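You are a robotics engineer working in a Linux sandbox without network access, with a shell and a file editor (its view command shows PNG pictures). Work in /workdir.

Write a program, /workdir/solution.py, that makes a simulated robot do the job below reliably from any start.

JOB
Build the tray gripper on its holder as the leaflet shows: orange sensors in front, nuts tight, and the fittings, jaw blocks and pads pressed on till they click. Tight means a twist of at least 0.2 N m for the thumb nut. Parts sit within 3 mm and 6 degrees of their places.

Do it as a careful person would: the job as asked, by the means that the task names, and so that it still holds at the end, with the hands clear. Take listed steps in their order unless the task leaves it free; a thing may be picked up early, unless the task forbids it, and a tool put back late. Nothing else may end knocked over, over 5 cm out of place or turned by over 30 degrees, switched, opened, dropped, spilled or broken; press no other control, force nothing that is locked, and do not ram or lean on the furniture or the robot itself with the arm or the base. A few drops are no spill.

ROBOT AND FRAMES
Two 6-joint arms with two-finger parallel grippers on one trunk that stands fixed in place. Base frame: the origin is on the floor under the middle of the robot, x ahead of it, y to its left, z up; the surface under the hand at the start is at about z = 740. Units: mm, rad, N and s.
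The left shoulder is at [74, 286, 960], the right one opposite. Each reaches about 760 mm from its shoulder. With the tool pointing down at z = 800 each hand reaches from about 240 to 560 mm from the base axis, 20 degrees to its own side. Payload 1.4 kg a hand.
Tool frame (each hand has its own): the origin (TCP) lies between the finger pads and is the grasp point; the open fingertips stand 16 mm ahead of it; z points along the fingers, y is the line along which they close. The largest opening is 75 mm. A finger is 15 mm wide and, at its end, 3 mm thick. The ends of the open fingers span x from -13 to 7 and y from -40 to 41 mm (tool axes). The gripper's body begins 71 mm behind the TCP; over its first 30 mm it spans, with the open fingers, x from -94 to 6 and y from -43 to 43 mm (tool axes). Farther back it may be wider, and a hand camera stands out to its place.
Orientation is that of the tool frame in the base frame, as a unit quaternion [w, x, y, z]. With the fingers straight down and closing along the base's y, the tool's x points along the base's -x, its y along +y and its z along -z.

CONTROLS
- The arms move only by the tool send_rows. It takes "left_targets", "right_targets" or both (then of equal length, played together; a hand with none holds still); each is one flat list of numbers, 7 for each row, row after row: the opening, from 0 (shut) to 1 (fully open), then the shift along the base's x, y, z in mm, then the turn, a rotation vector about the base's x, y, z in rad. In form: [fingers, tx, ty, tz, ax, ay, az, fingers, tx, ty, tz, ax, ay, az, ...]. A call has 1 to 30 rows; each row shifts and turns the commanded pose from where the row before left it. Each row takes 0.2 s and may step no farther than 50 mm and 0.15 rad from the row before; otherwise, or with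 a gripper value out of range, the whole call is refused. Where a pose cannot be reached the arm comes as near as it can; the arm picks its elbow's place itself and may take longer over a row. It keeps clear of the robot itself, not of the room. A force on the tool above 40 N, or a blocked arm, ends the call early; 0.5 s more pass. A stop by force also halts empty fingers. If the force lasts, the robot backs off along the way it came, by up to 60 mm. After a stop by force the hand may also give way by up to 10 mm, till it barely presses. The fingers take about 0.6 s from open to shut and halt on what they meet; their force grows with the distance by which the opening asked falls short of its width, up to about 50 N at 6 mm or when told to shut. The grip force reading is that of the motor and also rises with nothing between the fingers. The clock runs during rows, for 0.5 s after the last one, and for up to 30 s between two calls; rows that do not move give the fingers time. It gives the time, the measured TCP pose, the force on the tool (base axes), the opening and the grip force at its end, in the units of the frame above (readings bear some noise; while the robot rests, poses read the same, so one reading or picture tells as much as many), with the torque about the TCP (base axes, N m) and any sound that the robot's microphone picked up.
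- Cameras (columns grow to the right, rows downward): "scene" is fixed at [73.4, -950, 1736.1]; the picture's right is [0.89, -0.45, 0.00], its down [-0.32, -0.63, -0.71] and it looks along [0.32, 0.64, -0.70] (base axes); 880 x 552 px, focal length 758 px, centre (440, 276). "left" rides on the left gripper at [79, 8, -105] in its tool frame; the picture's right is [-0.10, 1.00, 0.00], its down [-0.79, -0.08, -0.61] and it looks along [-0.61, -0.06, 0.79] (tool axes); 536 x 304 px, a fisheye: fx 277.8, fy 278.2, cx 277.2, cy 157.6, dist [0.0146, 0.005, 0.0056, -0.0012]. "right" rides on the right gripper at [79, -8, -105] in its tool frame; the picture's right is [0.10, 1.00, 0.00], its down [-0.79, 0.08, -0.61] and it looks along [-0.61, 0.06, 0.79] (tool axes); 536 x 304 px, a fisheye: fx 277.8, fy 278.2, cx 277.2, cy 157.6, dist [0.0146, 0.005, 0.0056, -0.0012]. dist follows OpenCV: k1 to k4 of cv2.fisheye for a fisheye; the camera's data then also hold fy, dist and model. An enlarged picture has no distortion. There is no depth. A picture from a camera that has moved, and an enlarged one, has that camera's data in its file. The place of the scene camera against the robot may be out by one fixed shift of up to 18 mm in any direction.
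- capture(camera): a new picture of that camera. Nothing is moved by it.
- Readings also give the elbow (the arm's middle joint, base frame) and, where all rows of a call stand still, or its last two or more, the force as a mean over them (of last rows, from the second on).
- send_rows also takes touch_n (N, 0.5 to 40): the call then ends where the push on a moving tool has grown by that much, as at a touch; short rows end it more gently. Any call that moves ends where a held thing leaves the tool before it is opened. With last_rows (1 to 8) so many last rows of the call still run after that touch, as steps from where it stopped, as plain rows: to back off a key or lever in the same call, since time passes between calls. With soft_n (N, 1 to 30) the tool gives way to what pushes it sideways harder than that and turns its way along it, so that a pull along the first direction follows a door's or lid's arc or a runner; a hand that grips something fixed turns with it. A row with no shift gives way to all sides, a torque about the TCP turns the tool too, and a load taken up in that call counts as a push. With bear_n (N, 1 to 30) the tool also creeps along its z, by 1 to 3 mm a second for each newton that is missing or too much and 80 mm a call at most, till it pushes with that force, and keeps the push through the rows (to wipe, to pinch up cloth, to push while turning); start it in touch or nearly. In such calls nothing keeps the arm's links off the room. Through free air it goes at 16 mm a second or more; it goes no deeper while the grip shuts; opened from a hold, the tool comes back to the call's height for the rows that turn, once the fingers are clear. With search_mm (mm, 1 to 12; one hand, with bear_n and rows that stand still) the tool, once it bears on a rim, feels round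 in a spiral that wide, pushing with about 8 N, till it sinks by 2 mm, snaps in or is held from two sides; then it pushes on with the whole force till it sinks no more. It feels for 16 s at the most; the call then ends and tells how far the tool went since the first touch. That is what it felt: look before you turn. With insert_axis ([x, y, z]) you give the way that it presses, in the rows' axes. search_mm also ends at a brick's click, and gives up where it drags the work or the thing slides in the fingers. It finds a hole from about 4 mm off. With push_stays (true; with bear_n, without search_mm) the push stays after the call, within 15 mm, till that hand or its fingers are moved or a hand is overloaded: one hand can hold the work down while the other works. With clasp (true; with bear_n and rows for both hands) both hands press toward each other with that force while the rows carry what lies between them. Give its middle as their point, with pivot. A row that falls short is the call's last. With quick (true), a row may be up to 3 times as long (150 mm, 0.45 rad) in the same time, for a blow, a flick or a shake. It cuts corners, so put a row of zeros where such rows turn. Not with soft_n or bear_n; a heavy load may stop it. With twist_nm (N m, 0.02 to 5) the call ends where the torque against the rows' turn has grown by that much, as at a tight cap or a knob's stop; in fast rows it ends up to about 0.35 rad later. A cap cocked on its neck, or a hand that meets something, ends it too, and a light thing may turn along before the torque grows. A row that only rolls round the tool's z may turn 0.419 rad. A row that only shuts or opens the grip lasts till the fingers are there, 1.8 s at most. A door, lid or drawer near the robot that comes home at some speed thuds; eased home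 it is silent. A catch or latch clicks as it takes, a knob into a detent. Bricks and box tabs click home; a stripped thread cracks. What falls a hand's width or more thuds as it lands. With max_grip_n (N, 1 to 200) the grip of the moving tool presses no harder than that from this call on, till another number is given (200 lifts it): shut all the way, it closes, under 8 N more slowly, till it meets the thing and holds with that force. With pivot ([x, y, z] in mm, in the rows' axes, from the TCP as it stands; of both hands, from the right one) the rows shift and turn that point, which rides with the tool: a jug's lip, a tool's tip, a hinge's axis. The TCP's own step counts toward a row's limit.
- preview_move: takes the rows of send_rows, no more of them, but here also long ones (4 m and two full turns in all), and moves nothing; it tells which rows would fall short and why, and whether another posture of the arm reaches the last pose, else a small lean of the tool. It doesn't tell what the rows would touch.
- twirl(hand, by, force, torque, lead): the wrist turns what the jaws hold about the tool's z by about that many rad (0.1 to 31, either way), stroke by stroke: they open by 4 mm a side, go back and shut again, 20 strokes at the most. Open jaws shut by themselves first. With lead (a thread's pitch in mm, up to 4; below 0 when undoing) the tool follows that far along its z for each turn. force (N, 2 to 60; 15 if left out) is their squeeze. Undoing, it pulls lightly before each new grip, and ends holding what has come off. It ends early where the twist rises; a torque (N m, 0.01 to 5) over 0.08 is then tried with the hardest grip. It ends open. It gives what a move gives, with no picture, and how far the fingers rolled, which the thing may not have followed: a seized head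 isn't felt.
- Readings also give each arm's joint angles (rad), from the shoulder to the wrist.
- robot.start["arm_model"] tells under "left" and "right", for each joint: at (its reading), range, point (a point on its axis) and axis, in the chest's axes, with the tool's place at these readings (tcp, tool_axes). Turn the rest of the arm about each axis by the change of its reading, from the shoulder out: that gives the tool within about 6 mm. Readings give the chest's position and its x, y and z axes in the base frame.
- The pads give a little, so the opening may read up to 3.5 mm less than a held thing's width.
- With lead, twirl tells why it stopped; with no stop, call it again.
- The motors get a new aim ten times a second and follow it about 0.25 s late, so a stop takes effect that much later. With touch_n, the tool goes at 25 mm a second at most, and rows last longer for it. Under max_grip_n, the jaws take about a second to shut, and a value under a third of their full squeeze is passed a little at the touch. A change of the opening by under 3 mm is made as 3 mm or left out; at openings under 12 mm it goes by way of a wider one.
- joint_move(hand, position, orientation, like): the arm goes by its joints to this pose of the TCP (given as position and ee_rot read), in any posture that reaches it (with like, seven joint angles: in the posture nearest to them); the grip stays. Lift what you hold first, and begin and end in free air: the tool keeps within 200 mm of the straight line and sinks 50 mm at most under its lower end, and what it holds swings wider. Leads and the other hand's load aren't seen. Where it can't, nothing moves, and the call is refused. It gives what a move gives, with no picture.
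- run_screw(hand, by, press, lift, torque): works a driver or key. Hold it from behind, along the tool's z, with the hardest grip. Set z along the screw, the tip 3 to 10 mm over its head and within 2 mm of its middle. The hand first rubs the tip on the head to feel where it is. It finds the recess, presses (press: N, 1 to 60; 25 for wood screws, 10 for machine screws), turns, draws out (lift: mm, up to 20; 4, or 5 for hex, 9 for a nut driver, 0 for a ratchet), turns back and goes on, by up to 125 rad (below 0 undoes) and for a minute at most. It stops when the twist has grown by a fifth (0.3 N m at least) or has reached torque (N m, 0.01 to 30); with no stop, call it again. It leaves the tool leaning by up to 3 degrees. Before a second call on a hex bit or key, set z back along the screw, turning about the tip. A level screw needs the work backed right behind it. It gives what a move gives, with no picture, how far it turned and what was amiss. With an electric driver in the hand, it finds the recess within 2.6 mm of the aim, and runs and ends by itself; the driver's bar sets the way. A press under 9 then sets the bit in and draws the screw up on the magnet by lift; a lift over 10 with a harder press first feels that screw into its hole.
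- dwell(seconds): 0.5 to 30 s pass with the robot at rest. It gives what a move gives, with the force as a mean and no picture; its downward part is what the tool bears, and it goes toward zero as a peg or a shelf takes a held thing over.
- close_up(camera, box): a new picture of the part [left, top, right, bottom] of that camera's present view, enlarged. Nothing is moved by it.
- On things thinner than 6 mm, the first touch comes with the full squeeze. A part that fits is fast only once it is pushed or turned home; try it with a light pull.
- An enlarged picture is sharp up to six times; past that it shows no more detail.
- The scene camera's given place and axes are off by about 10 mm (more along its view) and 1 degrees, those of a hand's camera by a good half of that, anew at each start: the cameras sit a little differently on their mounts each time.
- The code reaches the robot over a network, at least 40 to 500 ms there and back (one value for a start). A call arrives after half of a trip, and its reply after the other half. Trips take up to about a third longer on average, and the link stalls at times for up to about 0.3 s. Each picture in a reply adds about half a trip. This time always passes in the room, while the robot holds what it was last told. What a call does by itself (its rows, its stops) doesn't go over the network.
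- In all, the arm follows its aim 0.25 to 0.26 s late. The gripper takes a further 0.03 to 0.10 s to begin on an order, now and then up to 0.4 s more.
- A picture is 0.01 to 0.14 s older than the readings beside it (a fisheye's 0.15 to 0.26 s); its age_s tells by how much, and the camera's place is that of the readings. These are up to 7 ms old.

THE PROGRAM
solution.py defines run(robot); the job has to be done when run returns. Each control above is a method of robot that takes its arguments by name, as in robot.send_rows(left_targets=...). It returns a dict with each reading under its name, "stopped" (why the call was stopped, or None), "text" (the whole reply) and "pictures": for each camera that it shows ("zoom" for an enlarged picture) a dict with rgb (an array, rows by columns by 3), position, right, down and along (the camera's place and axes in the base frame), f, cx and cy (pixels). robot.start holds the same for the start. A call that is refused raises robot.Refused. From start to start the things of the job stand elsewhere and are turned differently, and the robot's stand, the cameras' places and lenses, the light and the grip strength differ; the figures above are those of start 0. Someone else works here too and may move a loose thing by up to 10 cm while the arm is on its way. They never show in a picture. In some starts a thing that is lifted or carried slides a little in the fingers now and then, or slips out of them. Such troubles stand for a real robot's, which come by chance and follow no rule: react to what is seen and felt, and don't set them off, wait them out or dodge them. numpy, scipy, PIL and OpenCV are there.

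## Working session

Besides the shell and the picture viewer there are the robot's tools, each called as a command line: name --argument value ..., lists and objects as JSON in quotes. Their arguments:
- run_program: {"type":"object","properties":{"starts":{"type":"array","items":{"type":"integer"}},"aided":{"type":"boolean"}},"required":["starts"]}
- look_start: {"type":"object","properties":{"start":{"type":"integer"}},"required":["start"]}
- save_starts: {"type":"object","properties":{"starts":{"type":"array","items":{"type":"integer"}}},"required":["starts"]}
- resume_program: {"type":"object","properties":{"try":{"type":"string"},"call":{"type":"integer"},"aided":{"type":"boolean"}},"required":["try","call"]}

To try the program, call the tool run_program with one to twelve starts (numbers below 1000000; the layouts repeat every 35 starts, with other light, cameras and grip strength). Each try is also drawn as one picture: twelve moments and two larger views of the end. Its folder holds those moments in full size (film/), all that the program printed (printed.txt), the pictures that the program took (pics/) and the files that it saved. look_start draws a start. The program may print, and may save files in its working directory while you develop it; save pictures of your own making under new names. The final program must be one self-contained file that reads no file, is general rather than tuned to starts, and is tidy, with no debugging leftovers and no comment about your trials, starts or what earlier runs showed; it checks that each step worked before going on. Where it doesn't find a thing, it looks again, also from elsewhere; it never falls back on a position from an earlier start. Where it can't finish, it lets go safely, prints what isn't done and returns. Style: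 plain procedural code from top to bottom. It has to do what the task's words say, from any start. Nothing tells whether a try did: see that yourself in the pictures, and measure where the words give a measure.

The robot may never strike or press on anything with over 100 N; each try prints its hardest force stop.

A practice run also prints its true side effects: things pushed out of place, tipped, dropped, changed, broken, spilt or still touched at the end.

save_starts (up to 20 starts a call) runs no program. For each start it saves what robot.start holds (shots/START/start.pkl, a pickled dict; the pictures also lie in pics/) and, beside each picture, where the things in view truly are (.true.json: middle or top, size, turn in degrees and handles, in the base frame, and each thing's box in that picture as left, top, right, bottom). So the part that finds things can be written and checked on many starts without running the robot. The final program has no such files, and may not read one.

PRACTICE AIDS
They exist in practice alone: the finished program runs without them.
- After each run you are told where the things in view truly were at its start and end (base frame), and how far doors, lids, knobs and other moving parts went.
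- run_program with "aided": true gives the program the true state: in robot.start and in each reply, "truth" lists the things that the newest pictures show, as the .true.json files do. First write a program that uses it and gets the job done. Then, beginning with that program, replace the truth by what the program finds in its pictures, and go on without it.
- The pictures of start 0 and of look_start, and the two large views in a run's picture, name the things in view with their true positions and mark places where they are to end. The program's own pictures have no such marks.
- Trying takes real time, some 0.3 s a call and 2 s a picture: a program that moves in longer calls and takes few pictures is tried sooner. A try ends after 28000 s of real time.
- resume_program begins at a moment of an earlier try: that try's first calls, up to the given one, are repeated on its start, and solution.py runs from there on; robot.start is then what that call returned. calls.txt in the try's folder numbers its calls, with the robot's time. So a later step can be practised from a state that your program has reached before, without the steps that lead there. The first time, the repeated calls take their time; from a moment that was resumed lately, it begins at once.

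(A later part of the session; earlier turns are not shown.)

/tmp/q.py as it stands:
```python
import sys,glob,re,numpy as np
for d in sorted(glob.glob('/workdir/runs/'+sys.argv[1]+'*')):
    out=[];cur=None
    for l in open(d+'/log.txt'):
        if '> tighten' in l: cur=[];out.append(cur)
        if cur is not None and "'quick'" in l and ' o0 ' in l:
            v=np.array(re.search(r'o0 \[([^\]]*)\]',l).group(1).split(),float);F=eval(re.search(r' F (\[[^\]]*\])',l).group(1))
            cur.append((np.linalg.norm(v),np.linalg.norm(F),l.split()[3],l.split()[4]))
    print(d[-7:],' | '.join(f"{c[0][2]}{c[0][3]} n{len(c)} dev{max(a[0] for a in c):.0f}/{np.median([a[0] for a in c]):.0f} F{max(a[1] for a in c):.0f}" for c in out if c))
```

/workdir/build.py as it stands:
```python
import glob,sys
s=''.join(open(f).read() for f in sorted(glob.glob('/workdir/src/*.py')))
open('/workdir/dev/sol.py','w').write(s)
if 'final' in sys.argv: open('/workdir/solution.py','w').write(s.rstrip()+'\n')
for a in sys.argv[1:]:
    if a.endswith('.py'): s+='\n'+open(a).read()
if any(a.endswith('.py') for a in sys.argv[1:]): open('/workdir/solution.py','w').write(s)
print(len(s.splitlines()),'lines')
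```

```bash
cd /workdir; python3 /tmp/q.py 034; for s in 75 84 124 97 91 127 81 121 79 78 73 123; do python3 dev/sm.py 034_start$s/ | sed 's/ sk0,0//g; s/GO_AND_SEE/G/g; s/ !check_load(c[0-9]*)//g' | grep -v review | grep -E '==|!|nudge|NUDGE|forget|FORGET|STOP|PRESS|FEEL' | cut -c1-360; done
```

```text
tart121 ln16 n15 dev1/1 F3 | ln22 n10 dev2/1 F3
tart123 ln22 n11 dev3/2 F2 | ln22 n10 dev3/1 F2
tart124 ln16 n16 dev3/1 F3 | ln18 n15 dev3/1 F3
tart127 ln16 n17 dev3/1 F4 | ln20 n13 dev3/1 F4
start73 rn22 n11 dev3/2 F3 | ln22 n11 dev3/1 F2
start75 ln16 n17 dev2/1 F4 | ln16 n15 dev3/1 F3
start78 rn22 n11 dev2/1 F2 | rn22 n11 dev3/2 F4
start79 rn22 n11 dev3/1 F3 | ln22 n11 dev3/2 F2
start81 ln16 n15 dev4/1 F4 | ln22 n11 dev3/2 F3
start84 rn16 n15 dev3/1 F4 | rn14 n20 dev5/1 F4
start91 rn16 n15 dev3/1 F3 | rn16 n17 dev3/1 F3
start97 rn16 n17 dev3/2 F3 | ln16 n17 dev4/2 F3
== 034_start75
adapter c88 p42: [l t27s0>t27s0] STOP(c98 row 12: the held thing left the tool [reset]) FORGET(adapter c98) !travel(c98) !bring(c98) !install(c98) G FALLEN [l t27s0>t27s0] L51.8 p0.76 @[-0.3 0.4 0.1] y-0.1 t0.2  110s
== 034_start84
dowel c108 p66: NONE NUDGE FORGET(dowel c110) - G - - G FOUND [r t45s0>t45s0] L5.39 p0.05 @[0.2 0.1 0.3] y-0.0 t1.3  120s
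pad c763 p262: [r t45s0>t45s1] L4.47 p0.61 L-0.1 L-0.8 L-3.9 @[0.2 0.1 0.5] y-0.4 t0.2 PRESS_ON_TOP <snap> @[-0.1 -0. -0.8] y1.5 t0.6  127s
== 034_start124
adapter c98 p50: NONE NUDGE FORGET(adapter c107) G FOUND NONE NUDGE FORGET(adapter c119) G FOUND NONE NUDGE FORGET(adapter c131) G FOUND NONE NUDGE FORGET(adapter c142) G FOUND NONE NUDGE FORGET(adapter c153) G FOUND [r t45s0>t45s0 LAY] [l t-9s0>t-9s0] L49.3 p39.1 L39.0 p38.8 FEEL p-0.1 @[0.4 -0.2 -0. ] y0.1 t0.3  343s
fitting c395 p131: [l t27s0>t27s0] !take(c400) [l t27s0>t27s0] L6.95 p2.14 L0.77 L0.32 <snap> L-2.3 @[-0. 0. 0.2] y0.0 t0.4  111s
jaw c459 p151: [l t54s0>t54s0] L3.36 p1.17 L-0.1 L-1.6 L-2.5 @[0.1 0.1 1.2] y-0.3 t0.2 PRESS_ON_TOP <snap> @[0. -0. 0.1] y-1.4 t0.2  151s
pin c699 p231: [l t56s30>t60s45] L18.3 p0.94 @[-0. -0. 1.9] y-0.0 t1.7 PRESS_ON_TOP @[0.1 0.1 0.4] y-0.0 t1.5  132s
pad c782 p255: [r t36s0>t36s0 LAY] [l t27s0>t27s1] L10.3 L10.6 L10.5 L10.2 L10.2 p11.5 L10.0 p10.2 FEEL p9.97 L9.76 p10.8 !slide_in(c862) L0.88 p1.81 L0.23 <snap> L-1.5 @[-0.1 0. -0.4] y-0.1 t0.2  498s
== 034_start97
fitting c349 p112: [r t27s0>t27s0] L12.4 L5.91 p3.16 L0.64 L-1.2 <snap> L-3.5 STOP(c383 row 1: the force on the tool passed its limit at 40 N (the r) @[0.1 -0. 0. ] y0.0 t0.1  101s
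== 034_start91
pad c695 p228: [r t45s0>t45s0] FORGET(pad c699) - !take(c700) G FOUND [r t36s0>t36s0] L2.73 p0.34 L-0.8 <snap> L-1.7 @[0.1 -0. -1. ] y0.4 t0.8  134s
== 034_start127
head c141 p56: [l t0s0>t0s0] STOP(c151 row 7: the held thing left the tool [reset]) FORGET(head c151) !travel(c151) !bring(c151) !install(c151) G FOUND [l t0s0>t0s0] L41.5 p-0.7 @[0.2 -0. 0.2] y-0.1 t0.1  109s
nut c179 p70: [l t18s0>t18s0] STOP(c190 row 1: the held thing left the tool [reset]) FORGET(nut c190) !travel(c190) !bring(c190) !install(c190) G FOUND [l t45s0>t-33s0 LAY] [l t-30s0>t72s0] L6.44 p6.01 @[-0. -0. 6.3] y-5.8 t0.1  277s
pin c656 p210: [r t-40s30>t-51s45] L24.5 L23.7 L22.8 L19.1 p8.89 L3.9 p4.46 L0.8 p1.21 @[0. -0. 1.8] y0.0 t4.4 PRESS_ON_TOP @[0. -0.1 0.5] y-0.0 t1.8  203s
pin c720 p226: [l t53s30>t60s45] L18.4 p-0.2 @[-0. -0. 1.5] y0.0 t2.3 PRESS_ON_TOP @[0. 0.1 0.3] y-0.0 t1.2  126s
pad c786 p246: NONE NUDGE FORGET(pad c795) G FOUND NONE NUDGE FORGET(pad c807) G FOUND [r t55s12>t-36s0 sl0.5 sk12,0 LAY] [r t-9s0>t80s1] L2.62 p1.79 L1.24 <snap> L-1.9 @[0.1 -0.1 -0.3] y0.6 t1.1  272s
== 034_start81
dowel c96 p57: [r t19s6>t18s0 LAY] FORGET(dowel c100) - !take(c100) G - - - - G - - FALLEN [r t26s0>t27s0] L14.4 L10.2 L5.45 p1.01 @[0.1 0.1 0.3] y-0.0 t0.7  179s
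adapter c147 p80: [l t18s0>t18s0] L50.0 p39.8 L38.7 p38.9 FEEL p0.48 @[0.5 -0.4 -0. ] y0.0 t0.2  88s
fitting c378 p143: [r t27s0>t27s0] STOP(c388 row 4: the held thing left the tool [reset]) FORGET(fitting c388) !travel(c388) !bring(c388) !install(c388) G - - - G - G FALLEN [r t-4s3>t0s0 LAY] [r t-27s0>t63s0] L5.12 p2.29 L1.1 L1.54 L-0.7 <snap> L-4.4 @[-0.1 0. 0. ] y0.0 t0.6  242s
== 034_start121
head c114 p53: [l t9s0>t9s0] L38.6 p28.8 L28.3 p28.4 FEEL p0.37 @[0.3 0.3 0. ] y0.1 t0.2  107s
nut c145 p64: [l t18s0>t18s0] <thud> STOP(c155 row 7: the held thing left the tool [reset] {'heard': 'thud') <T : thud> FORGET(nut c155) !travel(c155) !bring(c155) !install(c155) G FOUND [l t-10s0>t36s0] L6.87 p6.59 @[-0. -0.1 6.4] y22.0 t0.1  236s
fitting c317 p108: [r t27s0>t27s0] L5.85 p1.24 L-0.3 L-1.6 <snap> L-3.9 STOP(c343 row 1: the force on the tool passed its limit at 40 N (the r) @[-0. 0. 0.] y-0.0 t0.3  87s
== 034_start79
head c113 p50: [l t9s0>t9s0] L41.7 p28.8 L28.6 p28.7 FEEL p0.29 @[-0.1 -0. -0.1] y0.2 t0.1  122s
buffer c463 p150: [l t27s0>t-63s0] !take(c466) [l t13s1>t0s0 LAY] !take(c468) [l t43s15>t-63s0] L5.22 p-0.4 @[-0.1 -0.1 0.1] y-0.0 t0.4  104s
== 034_start78
head c114 p53: [l t9s0>t9s0 LAY] [l t27s0>t27s0] L41.8 p29.2 L28.7 p28.6 FEEL p0.38 @[-0. -0. 0.2] y-0.0 t0.2  145s
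== 034_start73
jaw c337 p116: [l t36s0>t-54s0 LAY] [l t-27s0>t63s0] L2.84 p-0.1 L-1.3 L-1.5 L-2.6 @[0.2 -0.2 1.1] y0.5 t0.4 PRESS_ON_TOP <snap> @[-0. 0.1 0. ] y0.1 t0.3  173s
pin c625 p210: [l t53s30>t60s45] L21.7 p9.39 L7.55 p8.34 L6.31 p7.13 L6.42 p5.89 @[-0. -0. 4.] y0.0 t2.7 PRESS_ON_TOP @[0.1 0.1 0.4] y-0.0 t1.6  176s
== 034_start123
fitting c273 p92: [l t9s0>t9s0] STOP(c280 row 1: the force on the tool passed its limit at 40 N (the) L8.55 p2.47 L0.44 L0.22 <snap> L-0.9 @[0. -0. -0.1] y-0.0 t0.1  96s
jaw c334 p110: [l t36s0>t-54s0 LAY] [l t-27s0>t63s0] L4.25 p0.61 L-1.4 L-4.0 @[0. -0. -1.2] y0.1 t0.3 PRESS_ON_TOP <snap> @[-0.2 -0. 0.2] y0.6 t0.2  202s
pin c618 p201: [l t46s0>t60s45] L18.9 p1.33 @[-0. -0. 3.1] y0.0 t1.9 PRESS_ON_TOP @[-0. -0. 1.5] y0.0 t1.9  128s
pad c656 p211: [r t36s0>t36s0] FORGET(pad c659) - !take(c659) G FOUND [r t36s0>t36s0] L2.99 p1.16 L1.06 <snap> L-0.7 @[-0. 0. 0.1] y-0.1 t0.3  134s
```

```bash
cd /workdir; f(){ grep -v -E "  fit |TEXT" runs/034_start$1/log.txt | sed -n "/ c$2 /,/ c$3 /p" | cut -c1-200; }; f 97 378 386; echo; f 121 338 346; echo; f 123 274 283
```

```text
1056.2 c378     send_ r n4 o0 [ 9.3  5.2 10.5]  -> t731.3 [521.8, 32.7, 865.2] F [-2.1, 0.2, 1.3] T [-0.03, -0.02, 0.0] gap 15.0 56.4  
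1056.2 c378    < lean_in 0.64 [-0.1 -1.2  0.6] yaw0.1 tilt0.4
1056.2 c378    > lean_in right fitting 21
1060.2 c379     send_ r n6 o0 [-14.7  -7.6 -21.1]  -> t733.3 [521.1, 32.2, 860.7] F [-0.7, 1.3, 18.8] T [-0.08, 0.07, -0.02] gap 15.0 56.4  
1063.0 c380     send_ r n5 o0 [14.   7.1 16.6]  -> t735.0 [522.1, 32.4, 863.5] F [-3.2, -2.1, 8.3] T [-0.08, 0.04, 0.03] gap 15.0 55.7  
1063.0 c380    < lean_in -1.26 [ 0.2 -1.3 -1.3] yaw0.0 tilt0.2
1063.0 c380    > lean_in right fitting 27
1066.7 c381     send_ r n7 o0 [-19.4 -10.1 -27. ]  -> t737.2 [519.3, 31.8, 856.2] F [-4.2, -0.9, 23.7] T [-0.04, -0.11, 0.01] gap 15.0 56.3  {'heard': 'snap'}
1070.6 c382     send_ r n6 o0 [16.6  9.5 19.7]  -> t739.2 [521.7, 32.3, 861.1] F [-5.3, -2.2, 11.7] T [-0.11, -0.08, 0.0] gap 15.0 56.8  
1070.6 c382    < lean_in -3.54 [-0.3 -1.4 -3.5] yaw0.1 tilt0.4
1072.9 c383    send_ r n1 o25 [0. 0. 0.]  -> t740.2 [521.9, 31.1, 858.9] F [1.1, 1.3, 6.0] T [-0.02, 0.07, 0.03] gap 25.0 0.0 row 1: the force on the tool passed its limit at 40 N (the readings are fr
1075.1 c384    send_ r n5 o25 [-17.9   0.2  37.9]  -> t742.0 [503.9, 31.5, 894.1] F [1.9, 1.3, -0.1] T [0.0, -0.01, -0.01] gap 25.1 0.1  {'stops so far': '1, the hardest at 40 N'}
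1075.1 c384    > find_on_seat right fitting fitting [0. 0. 0.] yaw0.0 tilt0.0
1075.1 c384     > look_at_seat right fitting fitting 3 0.5
1077.4 c385      PIC 122 r zoom f980
1080.4 c386      PIC 123 l zoom f1307

1006.8 c338     send_ r n4 o0 [ 9.7  8.5 10.9]  -> t611.2 [471.0, 62.7, 846.7] F [-2.2, -1.3, 2.0] T [0.01, 0.0, 0.0] gap 13.8 58.4  
1006.8 c338    < lean_in -0.35 [ 0.8 -0.9 -0.3] yaw59.8 tilt0.7
1006.8 c338    > lean_in right fitting 21
1010.6 c339     send_ r n6 o0 [-15.  -13.2 -19.7]  -> t613.1 [470.0, 61.4, 842.7] F [-1.8, -2.3, 18.6] T [0.03, -0.03, -0.02] gap 13.8 58.1  
1013.8 c340     send_ r n5 o0 [14.  11.9 15.7]  -> t614.7 [471.2, 62.6, 845.5] F [-1.6, -2.8, 7.4] T [0.06, -0.02, -0.03] gap 13.8 58.6  
1013.8 c340    < lean_in -1.68 [ 1.  -1.  -1.7] yaw59.6 tilt0.6
1013.8 c340    > lean_in right fitting 27
1018.3 c341     send_ r n7 o0 [-19.7 -17.3 -25.1]  -> t616.8 [467.0, 60.4, 838.6] F [-2.3, -3.3, 25.5] T [0.22, -0.03, -0.01] gap 13.8 58.5  {'heard': 'snap'}
1022.2 c342     send_ r n6 o0 [15.5 15.1 18.2]  -> t618.7 [469.7, 62.7, 843.2] F [-3.2, -5.2, 14.1] T [0.14, 0.07, 0.02] gap 13.8 58.5  
1022.2 c342    < lean_in -3.97 [-0.5 -0.8 -4. ] yaw59.8 tilt0.3
1024.3 c343    send_ r n1 o25 [0. 0. 0.]  -> t619.6 [469.3, 62.7, 840.5] F [-0.1, 0.2, 2.0] T [0.03, 0.02, 0.01] gap 24.8 0.1 row 1: the force on the tool passed its limit at 40 N (the readings are fr
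1026.3 c344    send_ r n5 o25 [ -8.9 -16.5  37.4]  -> t621.3 [460.0, 46.3, 874.9] F [1.1, 1.8, -0.4] T [0.03, -0.01, -0.06] gap 24.8 0.1  {'stops so far': '1, the hardest at 40 N'}
1026.3 c344    > find_on_seat right fitting fitting [0. 0. 0.] yaw60.0 tilt0.0
1026.3 c344     > look_at_seat right fitting fitting 3 0.5
1028.3 c345      PIC 116 r zoom f975
1030.7 c346      PIC 117 l zoom f1236

 844.0 c274     send_ l n21 o25 [-128.8 -280.6  -56.9]  -> t584.5 [300.7, -95.8, 829.1] F [-0.6, 0.7, -0.8] T [0.0, -0.01, 0.01] gap 24.8 0.1  
 844.1 c274    < travel True 
 846.3 c275    PIC 93 l zoom f990
 848.0 c276    send_ l n6 o25 [  2.   -7.8 -42.8]  -> t587.7 [302.8, -102.6, 785.8] F [-0.8, 0.1, -0.2] T [0.01, -0.03, 0.04] gap 24.8 0.0  
 850.6 c277    PIC 94 l zoom f1005
 851.9 c278    send_ l n2 o25 [-0.7 -2.  -1.2]  -> t590.0 [301.8, -104.5, 782.7] F [0.5, 0.1, -0.4] T [0.01, 0.0, 0.01] gap 24.8 0.0  
 853.0 c279    send_ l n2 o25 [-0.3  1.2  1.7]  -> t591.3 [301.3, -103.3, 784.7] F [-1.2, 3.1, 0.7] T [-0.01, 0.0, 0.02] gap 24.8 0.1  
 854.0 c280    send_ l n1 o0 [0. 0. 0.]  -> t592.5 [302.5, -103.3, 787.2] F [-0.4, 1.9, -0.4] T [0.0, -0.02, 0.01] gap 13.6 59.4 row 1: the force on the tool passed its limit at 40 N (the readings are
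 856.0 c281    send_ l n3 o0 [ 0.2  0.3 24. ]  -> t594.0 [301.9, -103.3, 808.6] F [0.2, -1.8, -0.4] T [0.02, 0.0, 0.0] gap 13.6 58.9  {'stops so far': '1, the hardest at 40 N'}
 856.0 c281    > check_load left [ 301.7  -105.09  805.3 ] left
 858.8 c282     PIC 95 l zoom f1001
 858.9 c282    < check_load True 
 858.9 c282   < take True 
 858.9 c282   > install left fitting
 858.9 c282    > bring left fitting
 858.9 c282     > travel left [425.4 139.1 885.5] yaw120.6 tilt170.7
 865.9 c283      send_ l n20 o0 [123.3 242.   76. ]  -> t600.0 [426.3, 138.8, 887.5] F [-0.7, -0.8, -0.2] T [0.01, 0.03, -0.03] gap 13.6 58.9  {'stops so far': '1, the hardest at 40 N'}
```

```bash
cd /workdir; f(){ grep -v -E "TEXT|> |PIC" runs/034_start$1/log.txt | sed -n "/ c$2 /,/ c$3 /p" | cut -c1-170; }; f 124 806 880 | grep -v -E "check_load|fit (holder|head|jaw|hand|sensor|buffer|stand|rack|block|leaflet|nut|fitting|pin)" | head -120
```

```text
(no output)
```

```bash
cd /workdir; grep -v -E "TEXT|> |PIC" runs/034_start124/log.txt | awk '{c=substr($2,2)+0; if(c>=806&&c<=880)print}' | cut -c1-170 | grep -v -E "check_load|fit (holder|head|jaw|hand|sensor|buffer|stand|rack|block|leaflet|nut|fitting|pin|adapter|dowel)|travel" | head -130
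```

```text
2537.0 c809        fit pad  n56 e0.77 c0.72 s8.3 r5 [ 0.4 -0.1  1. ] 0.5deg
2537.0 c809        fit pad wide n56 e0.79 c0.72 s0.9 r29 [ 0.3 -0.1  1.1] 0.6deg
2537.0 c809        fit pad wide n59 e0.56 c1.00 s9.6 r81 [ -3.   -0.2 -10.5] 23.2deg
2537.0 c809   < take True 
2555.0 c811         fit pad  n56 e0.89 c0.69 s0.6 r2 [-0.1 -0.   0.1] 0.2deg
2559.3 c812         fit pad  n66 e0.80 c0.61 s1.4 r2 [-0.2  0.1  0.2] 0.6deg
2559.3 c812         fit pad wide n66 e0.89 c0.55 s1.0 r12 [0.5 2.  0.1] 1.0deg
2559.3 c812    < bring [0. 0. 0.] yaw0.0 tilt0.0 
2568.7 c814          fit plate  n44 e0.82 c1.00 s0.6 r15 [ 0.3  1.1 -0.2] 1.3deg
2568.8 c814          fit pad  n56 e0.89 c0.70 s2.0 r6 [-1.1  0.1  0.6] 0.4deg
2573.2 c815          fit pad  n81 e0.72 c0.68 s1.7 r1 [ 0.6  0.1 -0.2] 0.4deg
2573.3 c815          fit pad wide n81 e0.80 c0.68 s1.1 r12 [ 1.6  2.6 -0.4] 0.8deg
2573.3 c815          fit pad wide n81 e0.81 c0.68 s1.1 r23 [ 1.6  2.6 -0.4] 0.9deg
2573.3 c815     < aim True 
2600.1 c819     < lean_in 10.33 [-0.1  2.1 10.3] yaw0.0 tilt0.4
2606.1 c821          fit plate  n44 e0.43 c1.00 s4.7 r8 [0.1 2.6 0. ] 2.6deg
2606.1 c821          fit pad  n56 e0.89 c0.70 s0.8 r5 [ 0.5 -0.1  0.2] 0.5deg
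2610.4 c822          fit pad  n81 e0.83 c0.82 s1.6 r1 [ 0.1  0.3 -0.1] 0.8deg
2610.4 c822          fit pad wide n82 e0.84 c0.82 s1.5 r12 [ 0.6  1.4 -0.3] 1.3deg
2610.5 c822          fit pad wide n81 e0.85 c0.82 s1.6 r23 [ 0.5  1.3 -0.3] 1.4deg
2610.5 c822     < aim True 
2638.8 c826     < lean_in 10.63 [ 0.6  1.3 10.6] yaw0.2 tilt0.7
2645.7 c828          fit plate  n44 e0.66 c1.00 s1.0 r13 [ 0.1  1.6 -0.1] 1.7deg
2645.7 c828          fit pad  n56 e0.86 c0.70 s0.4 r3 [ 0.2  0.  -0. ] 0.3deg
2650.1 c829          fit pad  n81 e0.79 c0.76 s1.9 r1 [ 0.4  0.1 -0.3] 0.7deg
2650.1 c829          fit pad wide n82 e0.79 c0.76 s0.7 r12 [ 1.1  1.6 -0.4] 0.9deg
2650.2 c829          fit pad wide n81 e0.78 c0.76 s0.7 r23 [ 1.   1.5 -0.4] 1.0deg
2650.2 c829     < aim True 
2676.5 c833     < lean_in 10.53 [-1.8  0.7 10.5] yaw0.1 tilt0.2
2682.1 c835          fit plate  n44 e0.73 c1.00 s0.9 r14 [ 0.1  1.9 -0. ] 2.1deg
2682.1 c835          fit pad  n56 e0.84 c0.68 s0.2 r3 [0. 0. 0.] 0.3deg
2682.2 c835          fit pad wide n57 e0.77 c0.68 s0.2 r23 [-0.6  0.   0.3] 0.2deg
2682.2 c835          fit pad wide n59 e0.56 c1.00 s6.7 r63 [ -2.1   0.2 -10.2] 19.3deg
2686.8 c836          fit pad  n81 e0.78 c0.74 s2.4 r1 [ 0.4  0.1 -0.5] 0.6deg
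2686.9 c836          fit pad wide n81 e0.80 c0.76 s1.2 r12 [ 1.   1.7 -0.7] 1.1deg
2686.9 c836          fit pad wide n81 e0.81 c0.74 s1.2 r23 [ 0.9  1.7 -0.7] 1.2deg
2686.9 c836     < aim True 
2716.2 c840     < lean_in 10.29 [-2.5 -0.9 10.3] yaw-0.1 tilt0.6
2722.6 c842          fit plate  n42 e0.79 c1.00 s1.2 r20 [-0.1  2.2  0.1] 2.2deg
2722.6 c842          fit pad  n56 e0.89 c0.69 s0.3 r3 [ 0.  -0.   0.1] 0.3deg
2726.1 c843          fit pad  n81 e0.81 c0.68 s1.7 r1 [-0.1  0.1  0.2] 0.6deg
2726.1 c843          fit pad wide n81 e0.85 c0.71 s0.9 r12 [0.3 1.5 0. ] 1.1deg
2726.1 c843          fit pad wide n81 e0.86 c0.71 s1.0 r23 [0.3 1.4 0. ] 1.2deg
2726.1 c843     < aim True 
2747.0 c847     < lean_in 10.23 [ 2.5 -0.4 10.2] yaw0.0 tilt0.1
2747.0 c847    < find_mouth True 
2751.4 c848     < push_in 11.58 [ 1.6 -0.6 11.6] yaw-0.1 tilt0.0
2769.0 c850     < lean_in 10.02 [ 1.6 -0.1 10. ] yaw-0.0 tilt0.1
2774.2 c851     < push_in 10.21 [ 1.3  0.5 10.2] yaw-0.0 tilt0.2
2777.9 c852         fit pad  n56 e0.88 c0.69 s0.2 r3 [-0.1 -0.   0.1] 0.2deg
2783.0 c853         fit pad  n81 e0.80 c0.84 s1.6 r2 [-0.   0.4  0. ] 0.8deg
2783.0 c853         fit pad wide n81 e0.84 c0.82 s1.0 r12 [ 0.3  1.2 -0.1] 1.2deg
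2783.1 c853         fit pad wide n81 e0.84 c0.82 s1.1 r23 [ 0.2  1.1 -0.1] 1.3deg
2846.6 c855     < push_in 9.97 [ 3.6 -6.7 10. ] yaw0.9 tilt0.6
2849.6 c856         fit plate  n44 e0.82 c1.00 s0.3 r27 [ 0.1 -1.5 -0.1] 1.5deg
2849.7 c856         fit pad  n56 e0.84 c0.69 s0.4 r3 [ 0.1 -0.   0.1] 0.2deg
2849.7 c856         fit pad wide n56 e0.80 c0.69 s0.3 r22 [ 0.2 -0.1  0. ] 0.3deg
2849.7 c856         fit pad wide n56 e0.84 c0.69 s0.4 r61 [ 0.2 -0.1  0. ] 0.4deg
2855.0 c857         fit pad  n81 e0.73 c0.76 s1.8 r1 [ 0.   0.4 -0.4] 0.8deg
2855.0 c857         fit pad wide n81 e0.77 c0.82 s0.8 r12 [ 0.7  2.1 -0.6] 1.1deg
2855.0 c857         fit pad wide n81 e0.79 c0.82 s0.8 r23 [ 0.7  2.  -0.6] 1.1deg
2872.4 c859     < lean_in 9.76 [ 5.1 -1.6  9.8] yaw1.3 tilt1.8
2875.9 c860     < push_in 10.85 [ 5.2 -2.3 10.8] yaw1.3 tilt2.1
2878.9 c861         fit pad  n56 e0.84 c0.70 s1.0 r5 [ 0.3 -0.1 -0.2] 0.8deg
2879.0 c861         fit pad wide n57 e0.84 c0.68 s0.1 r22 [ 0.5 -0.  -0.3] 0.8deg
2879.0 c861         fit pad wide n56 e0.86 c0.70 s0.2 r60 [ 0.5 -0.1 -0.3] 0.8deg
2884.9 c862         fit pad  n81 e0.78 c0.79 s2.1 r1 [ 0.4  0.5 -0.6] 0.7deg
2884.9 c862         fit pad wide n81 e0.75 c0.82 s0.9 r12 [ 0.9  1.6 -0.7] 1.0deg
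2884.9 c862         fit pad wide n81 e0.77 c0.82 s1.0 r23 [ 0.9  1.6 -0.7] 1.1deg
2884.9 c862    < slide_in False 
2895.3 c865         fit plate  n52 e0.83 c1.00 s0.2 r12 [-0.1  0.4 -0. ] 0.5deg
2895.3 c865         fit pad  n56 e0.86 c0.69 s0.6 r2 [ 0.2 -0.1  0.1] 0.3deg
2898.7 c866         fit pad  n81 e0.81 c0.61 s1.4 r1 [ 0.   0.5 -0.2] 0.6deg
2898.8 c866         fit pad wide n81 e0.86 c0.61 s1.1 r12 [ 0.6  1.9 -0.3] 1.0deg
2898.8 c866         fit pad wide n81 e0.89 c0.61 s1.1 r23 [ 0.6  1.9 -0.3] 1.1deg
2898.8 c866    < bring [0. 0. 0.] yaw0.0 tilt0.0 
2904.7 c868          fit plate  n65 e0.92 c1.00 s0.5 r10 [-0.4  0.3  0.4] 0.2deg
2904.7 c868          fit pad  n56 e0.84 c0.70 s1.7 r5 [ 0.9 -0.   0.1] 0.8deg
2904.7 c868          fit pad wide n56 e0.86 c0.69 s0.3 r24 [ 1.  -0.1  0.1] 0.9deg
2904.7 c868          fit pad wide n60 e0.62 c1.00 s7.4 r64 [ -0.9   0.4 -10.7] 19.1deg
2908.1 c869          fit pad  n81 e0.78 c0.58 s1.1 r1 [ 0.1  0.5 -0. ] 0.7deg
2908.1 c869          fit pad wide n81 e0.78 c0.61 s0.7 r12 [ 0.7  1.8 -0.2] 0.9deg
2908.1 c869          fit pad wide n81 e0.78 c0.61 s0.7 r23 [ 0.7  1.9 -0.2] 0.9deg
2908.2 c869     < aim True 
2922.9 c873     < lean_in 0.88 [-1.7  2.7  0.9] yaw0.1 tilt0.8
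2922.9 c873    < find_mouth True 
2926.1 c874     < push_in 1.81 [-0.9  2.7  1.8] yaw0.0 tilt0.4
2926.1 c874    < slide_in True 
2935.4 c876    < lean_in 0.23 [-0.7  2.3  0.2] yaw0.4 tilt0.7
2944.2 c878    < lean_in -1.54 [-0.9  2.1 -1.5] yaw0.4 tilt0.5
```

```bash
cd /workdir; python3 build.py final; grep -n -i -E "trial|debug|start [0-9]|run [0-9]|earlier run|todo|hack|open\(|pickle|import " solution.py | cut -c1-150; awk 'length>130' solution.py | wc -l; python3 - <<'EOF'
import ast,re
src=open('/workdir/solution.py').read();t=ast.parse(src)
names=[n.name for n in t.body if isinstance(n,ast.FunctionDef)]+[x.id for n in t.body if isinstance(n,ast.Assign) for tg in n.targets for x in ast.walk(tg) if isinstance(x,ast.Name)]
print('unused globals',[n for n in names if len(re.findall(r'\b'+n+r'\b',src))<2]);print('dups',{n for n in names if names.count(n)>1})
for f in ast.walk(t):
    if isinstance(f,ast.FunctionDef):
        st={x.id for x in ast.walk(f) if isinstance(x,ast.Name) and isinstance(x.ctx,ast.Store)}|{a.arg for a in f.args.args}
        ld={x.id for x in ast.walk(f) if isinstance(x,ast.Name) and isinstance(x.ctx,ast.Load)}
        if st-ld-{'_'}: print(f.name,st-ld-{'_'})
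EOF
sed -n 1,32p solution.py; wc -l solution.py
```

```text
2848 lines
8:import time
10:import cv2
11:import numpy as np
12:from scipy.spatial import ConvexHull
13:from scipy.spatial.transform import Rotation
0
unused globals ['run']
dups set()
"""Builds the tray gripper on its holder, in the order of the leaflet.

The hand cameras find every thing by fitting its shape to the edges and colours of a picture.
One Kalman filter holds the places of all things and the errors of both arms and cameras.
A planner picks the arm and the grip for each part, and sets the part down to take it anew
where no single grip serves. Units are mm, rad, N and s; frames are 4 x 4 matrices.
"""
import time

import cv2
import numpy as np
from scipy.spatial import ConvexHull
from scipy.spatial.transform import Rotation

TABLE = 740.0
HANDS = ("left", "right")
X, Y, Z = np.eye(3)
DEG = np.pi / 180

world = {}  # all that is known at present; filled by begin()


# ---------------------------------------------------------------------------------- frames

def length(v):
    return np.sqrt(np.sum(np.square(v), axis=-1))


def unit(v):
    return v / (length(v)[..., None] + 1e-12)


2846 solution.py
```

```bash
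cd /workdir; cp solution.py dev/solution_035.py
```

```text
(no output)
```

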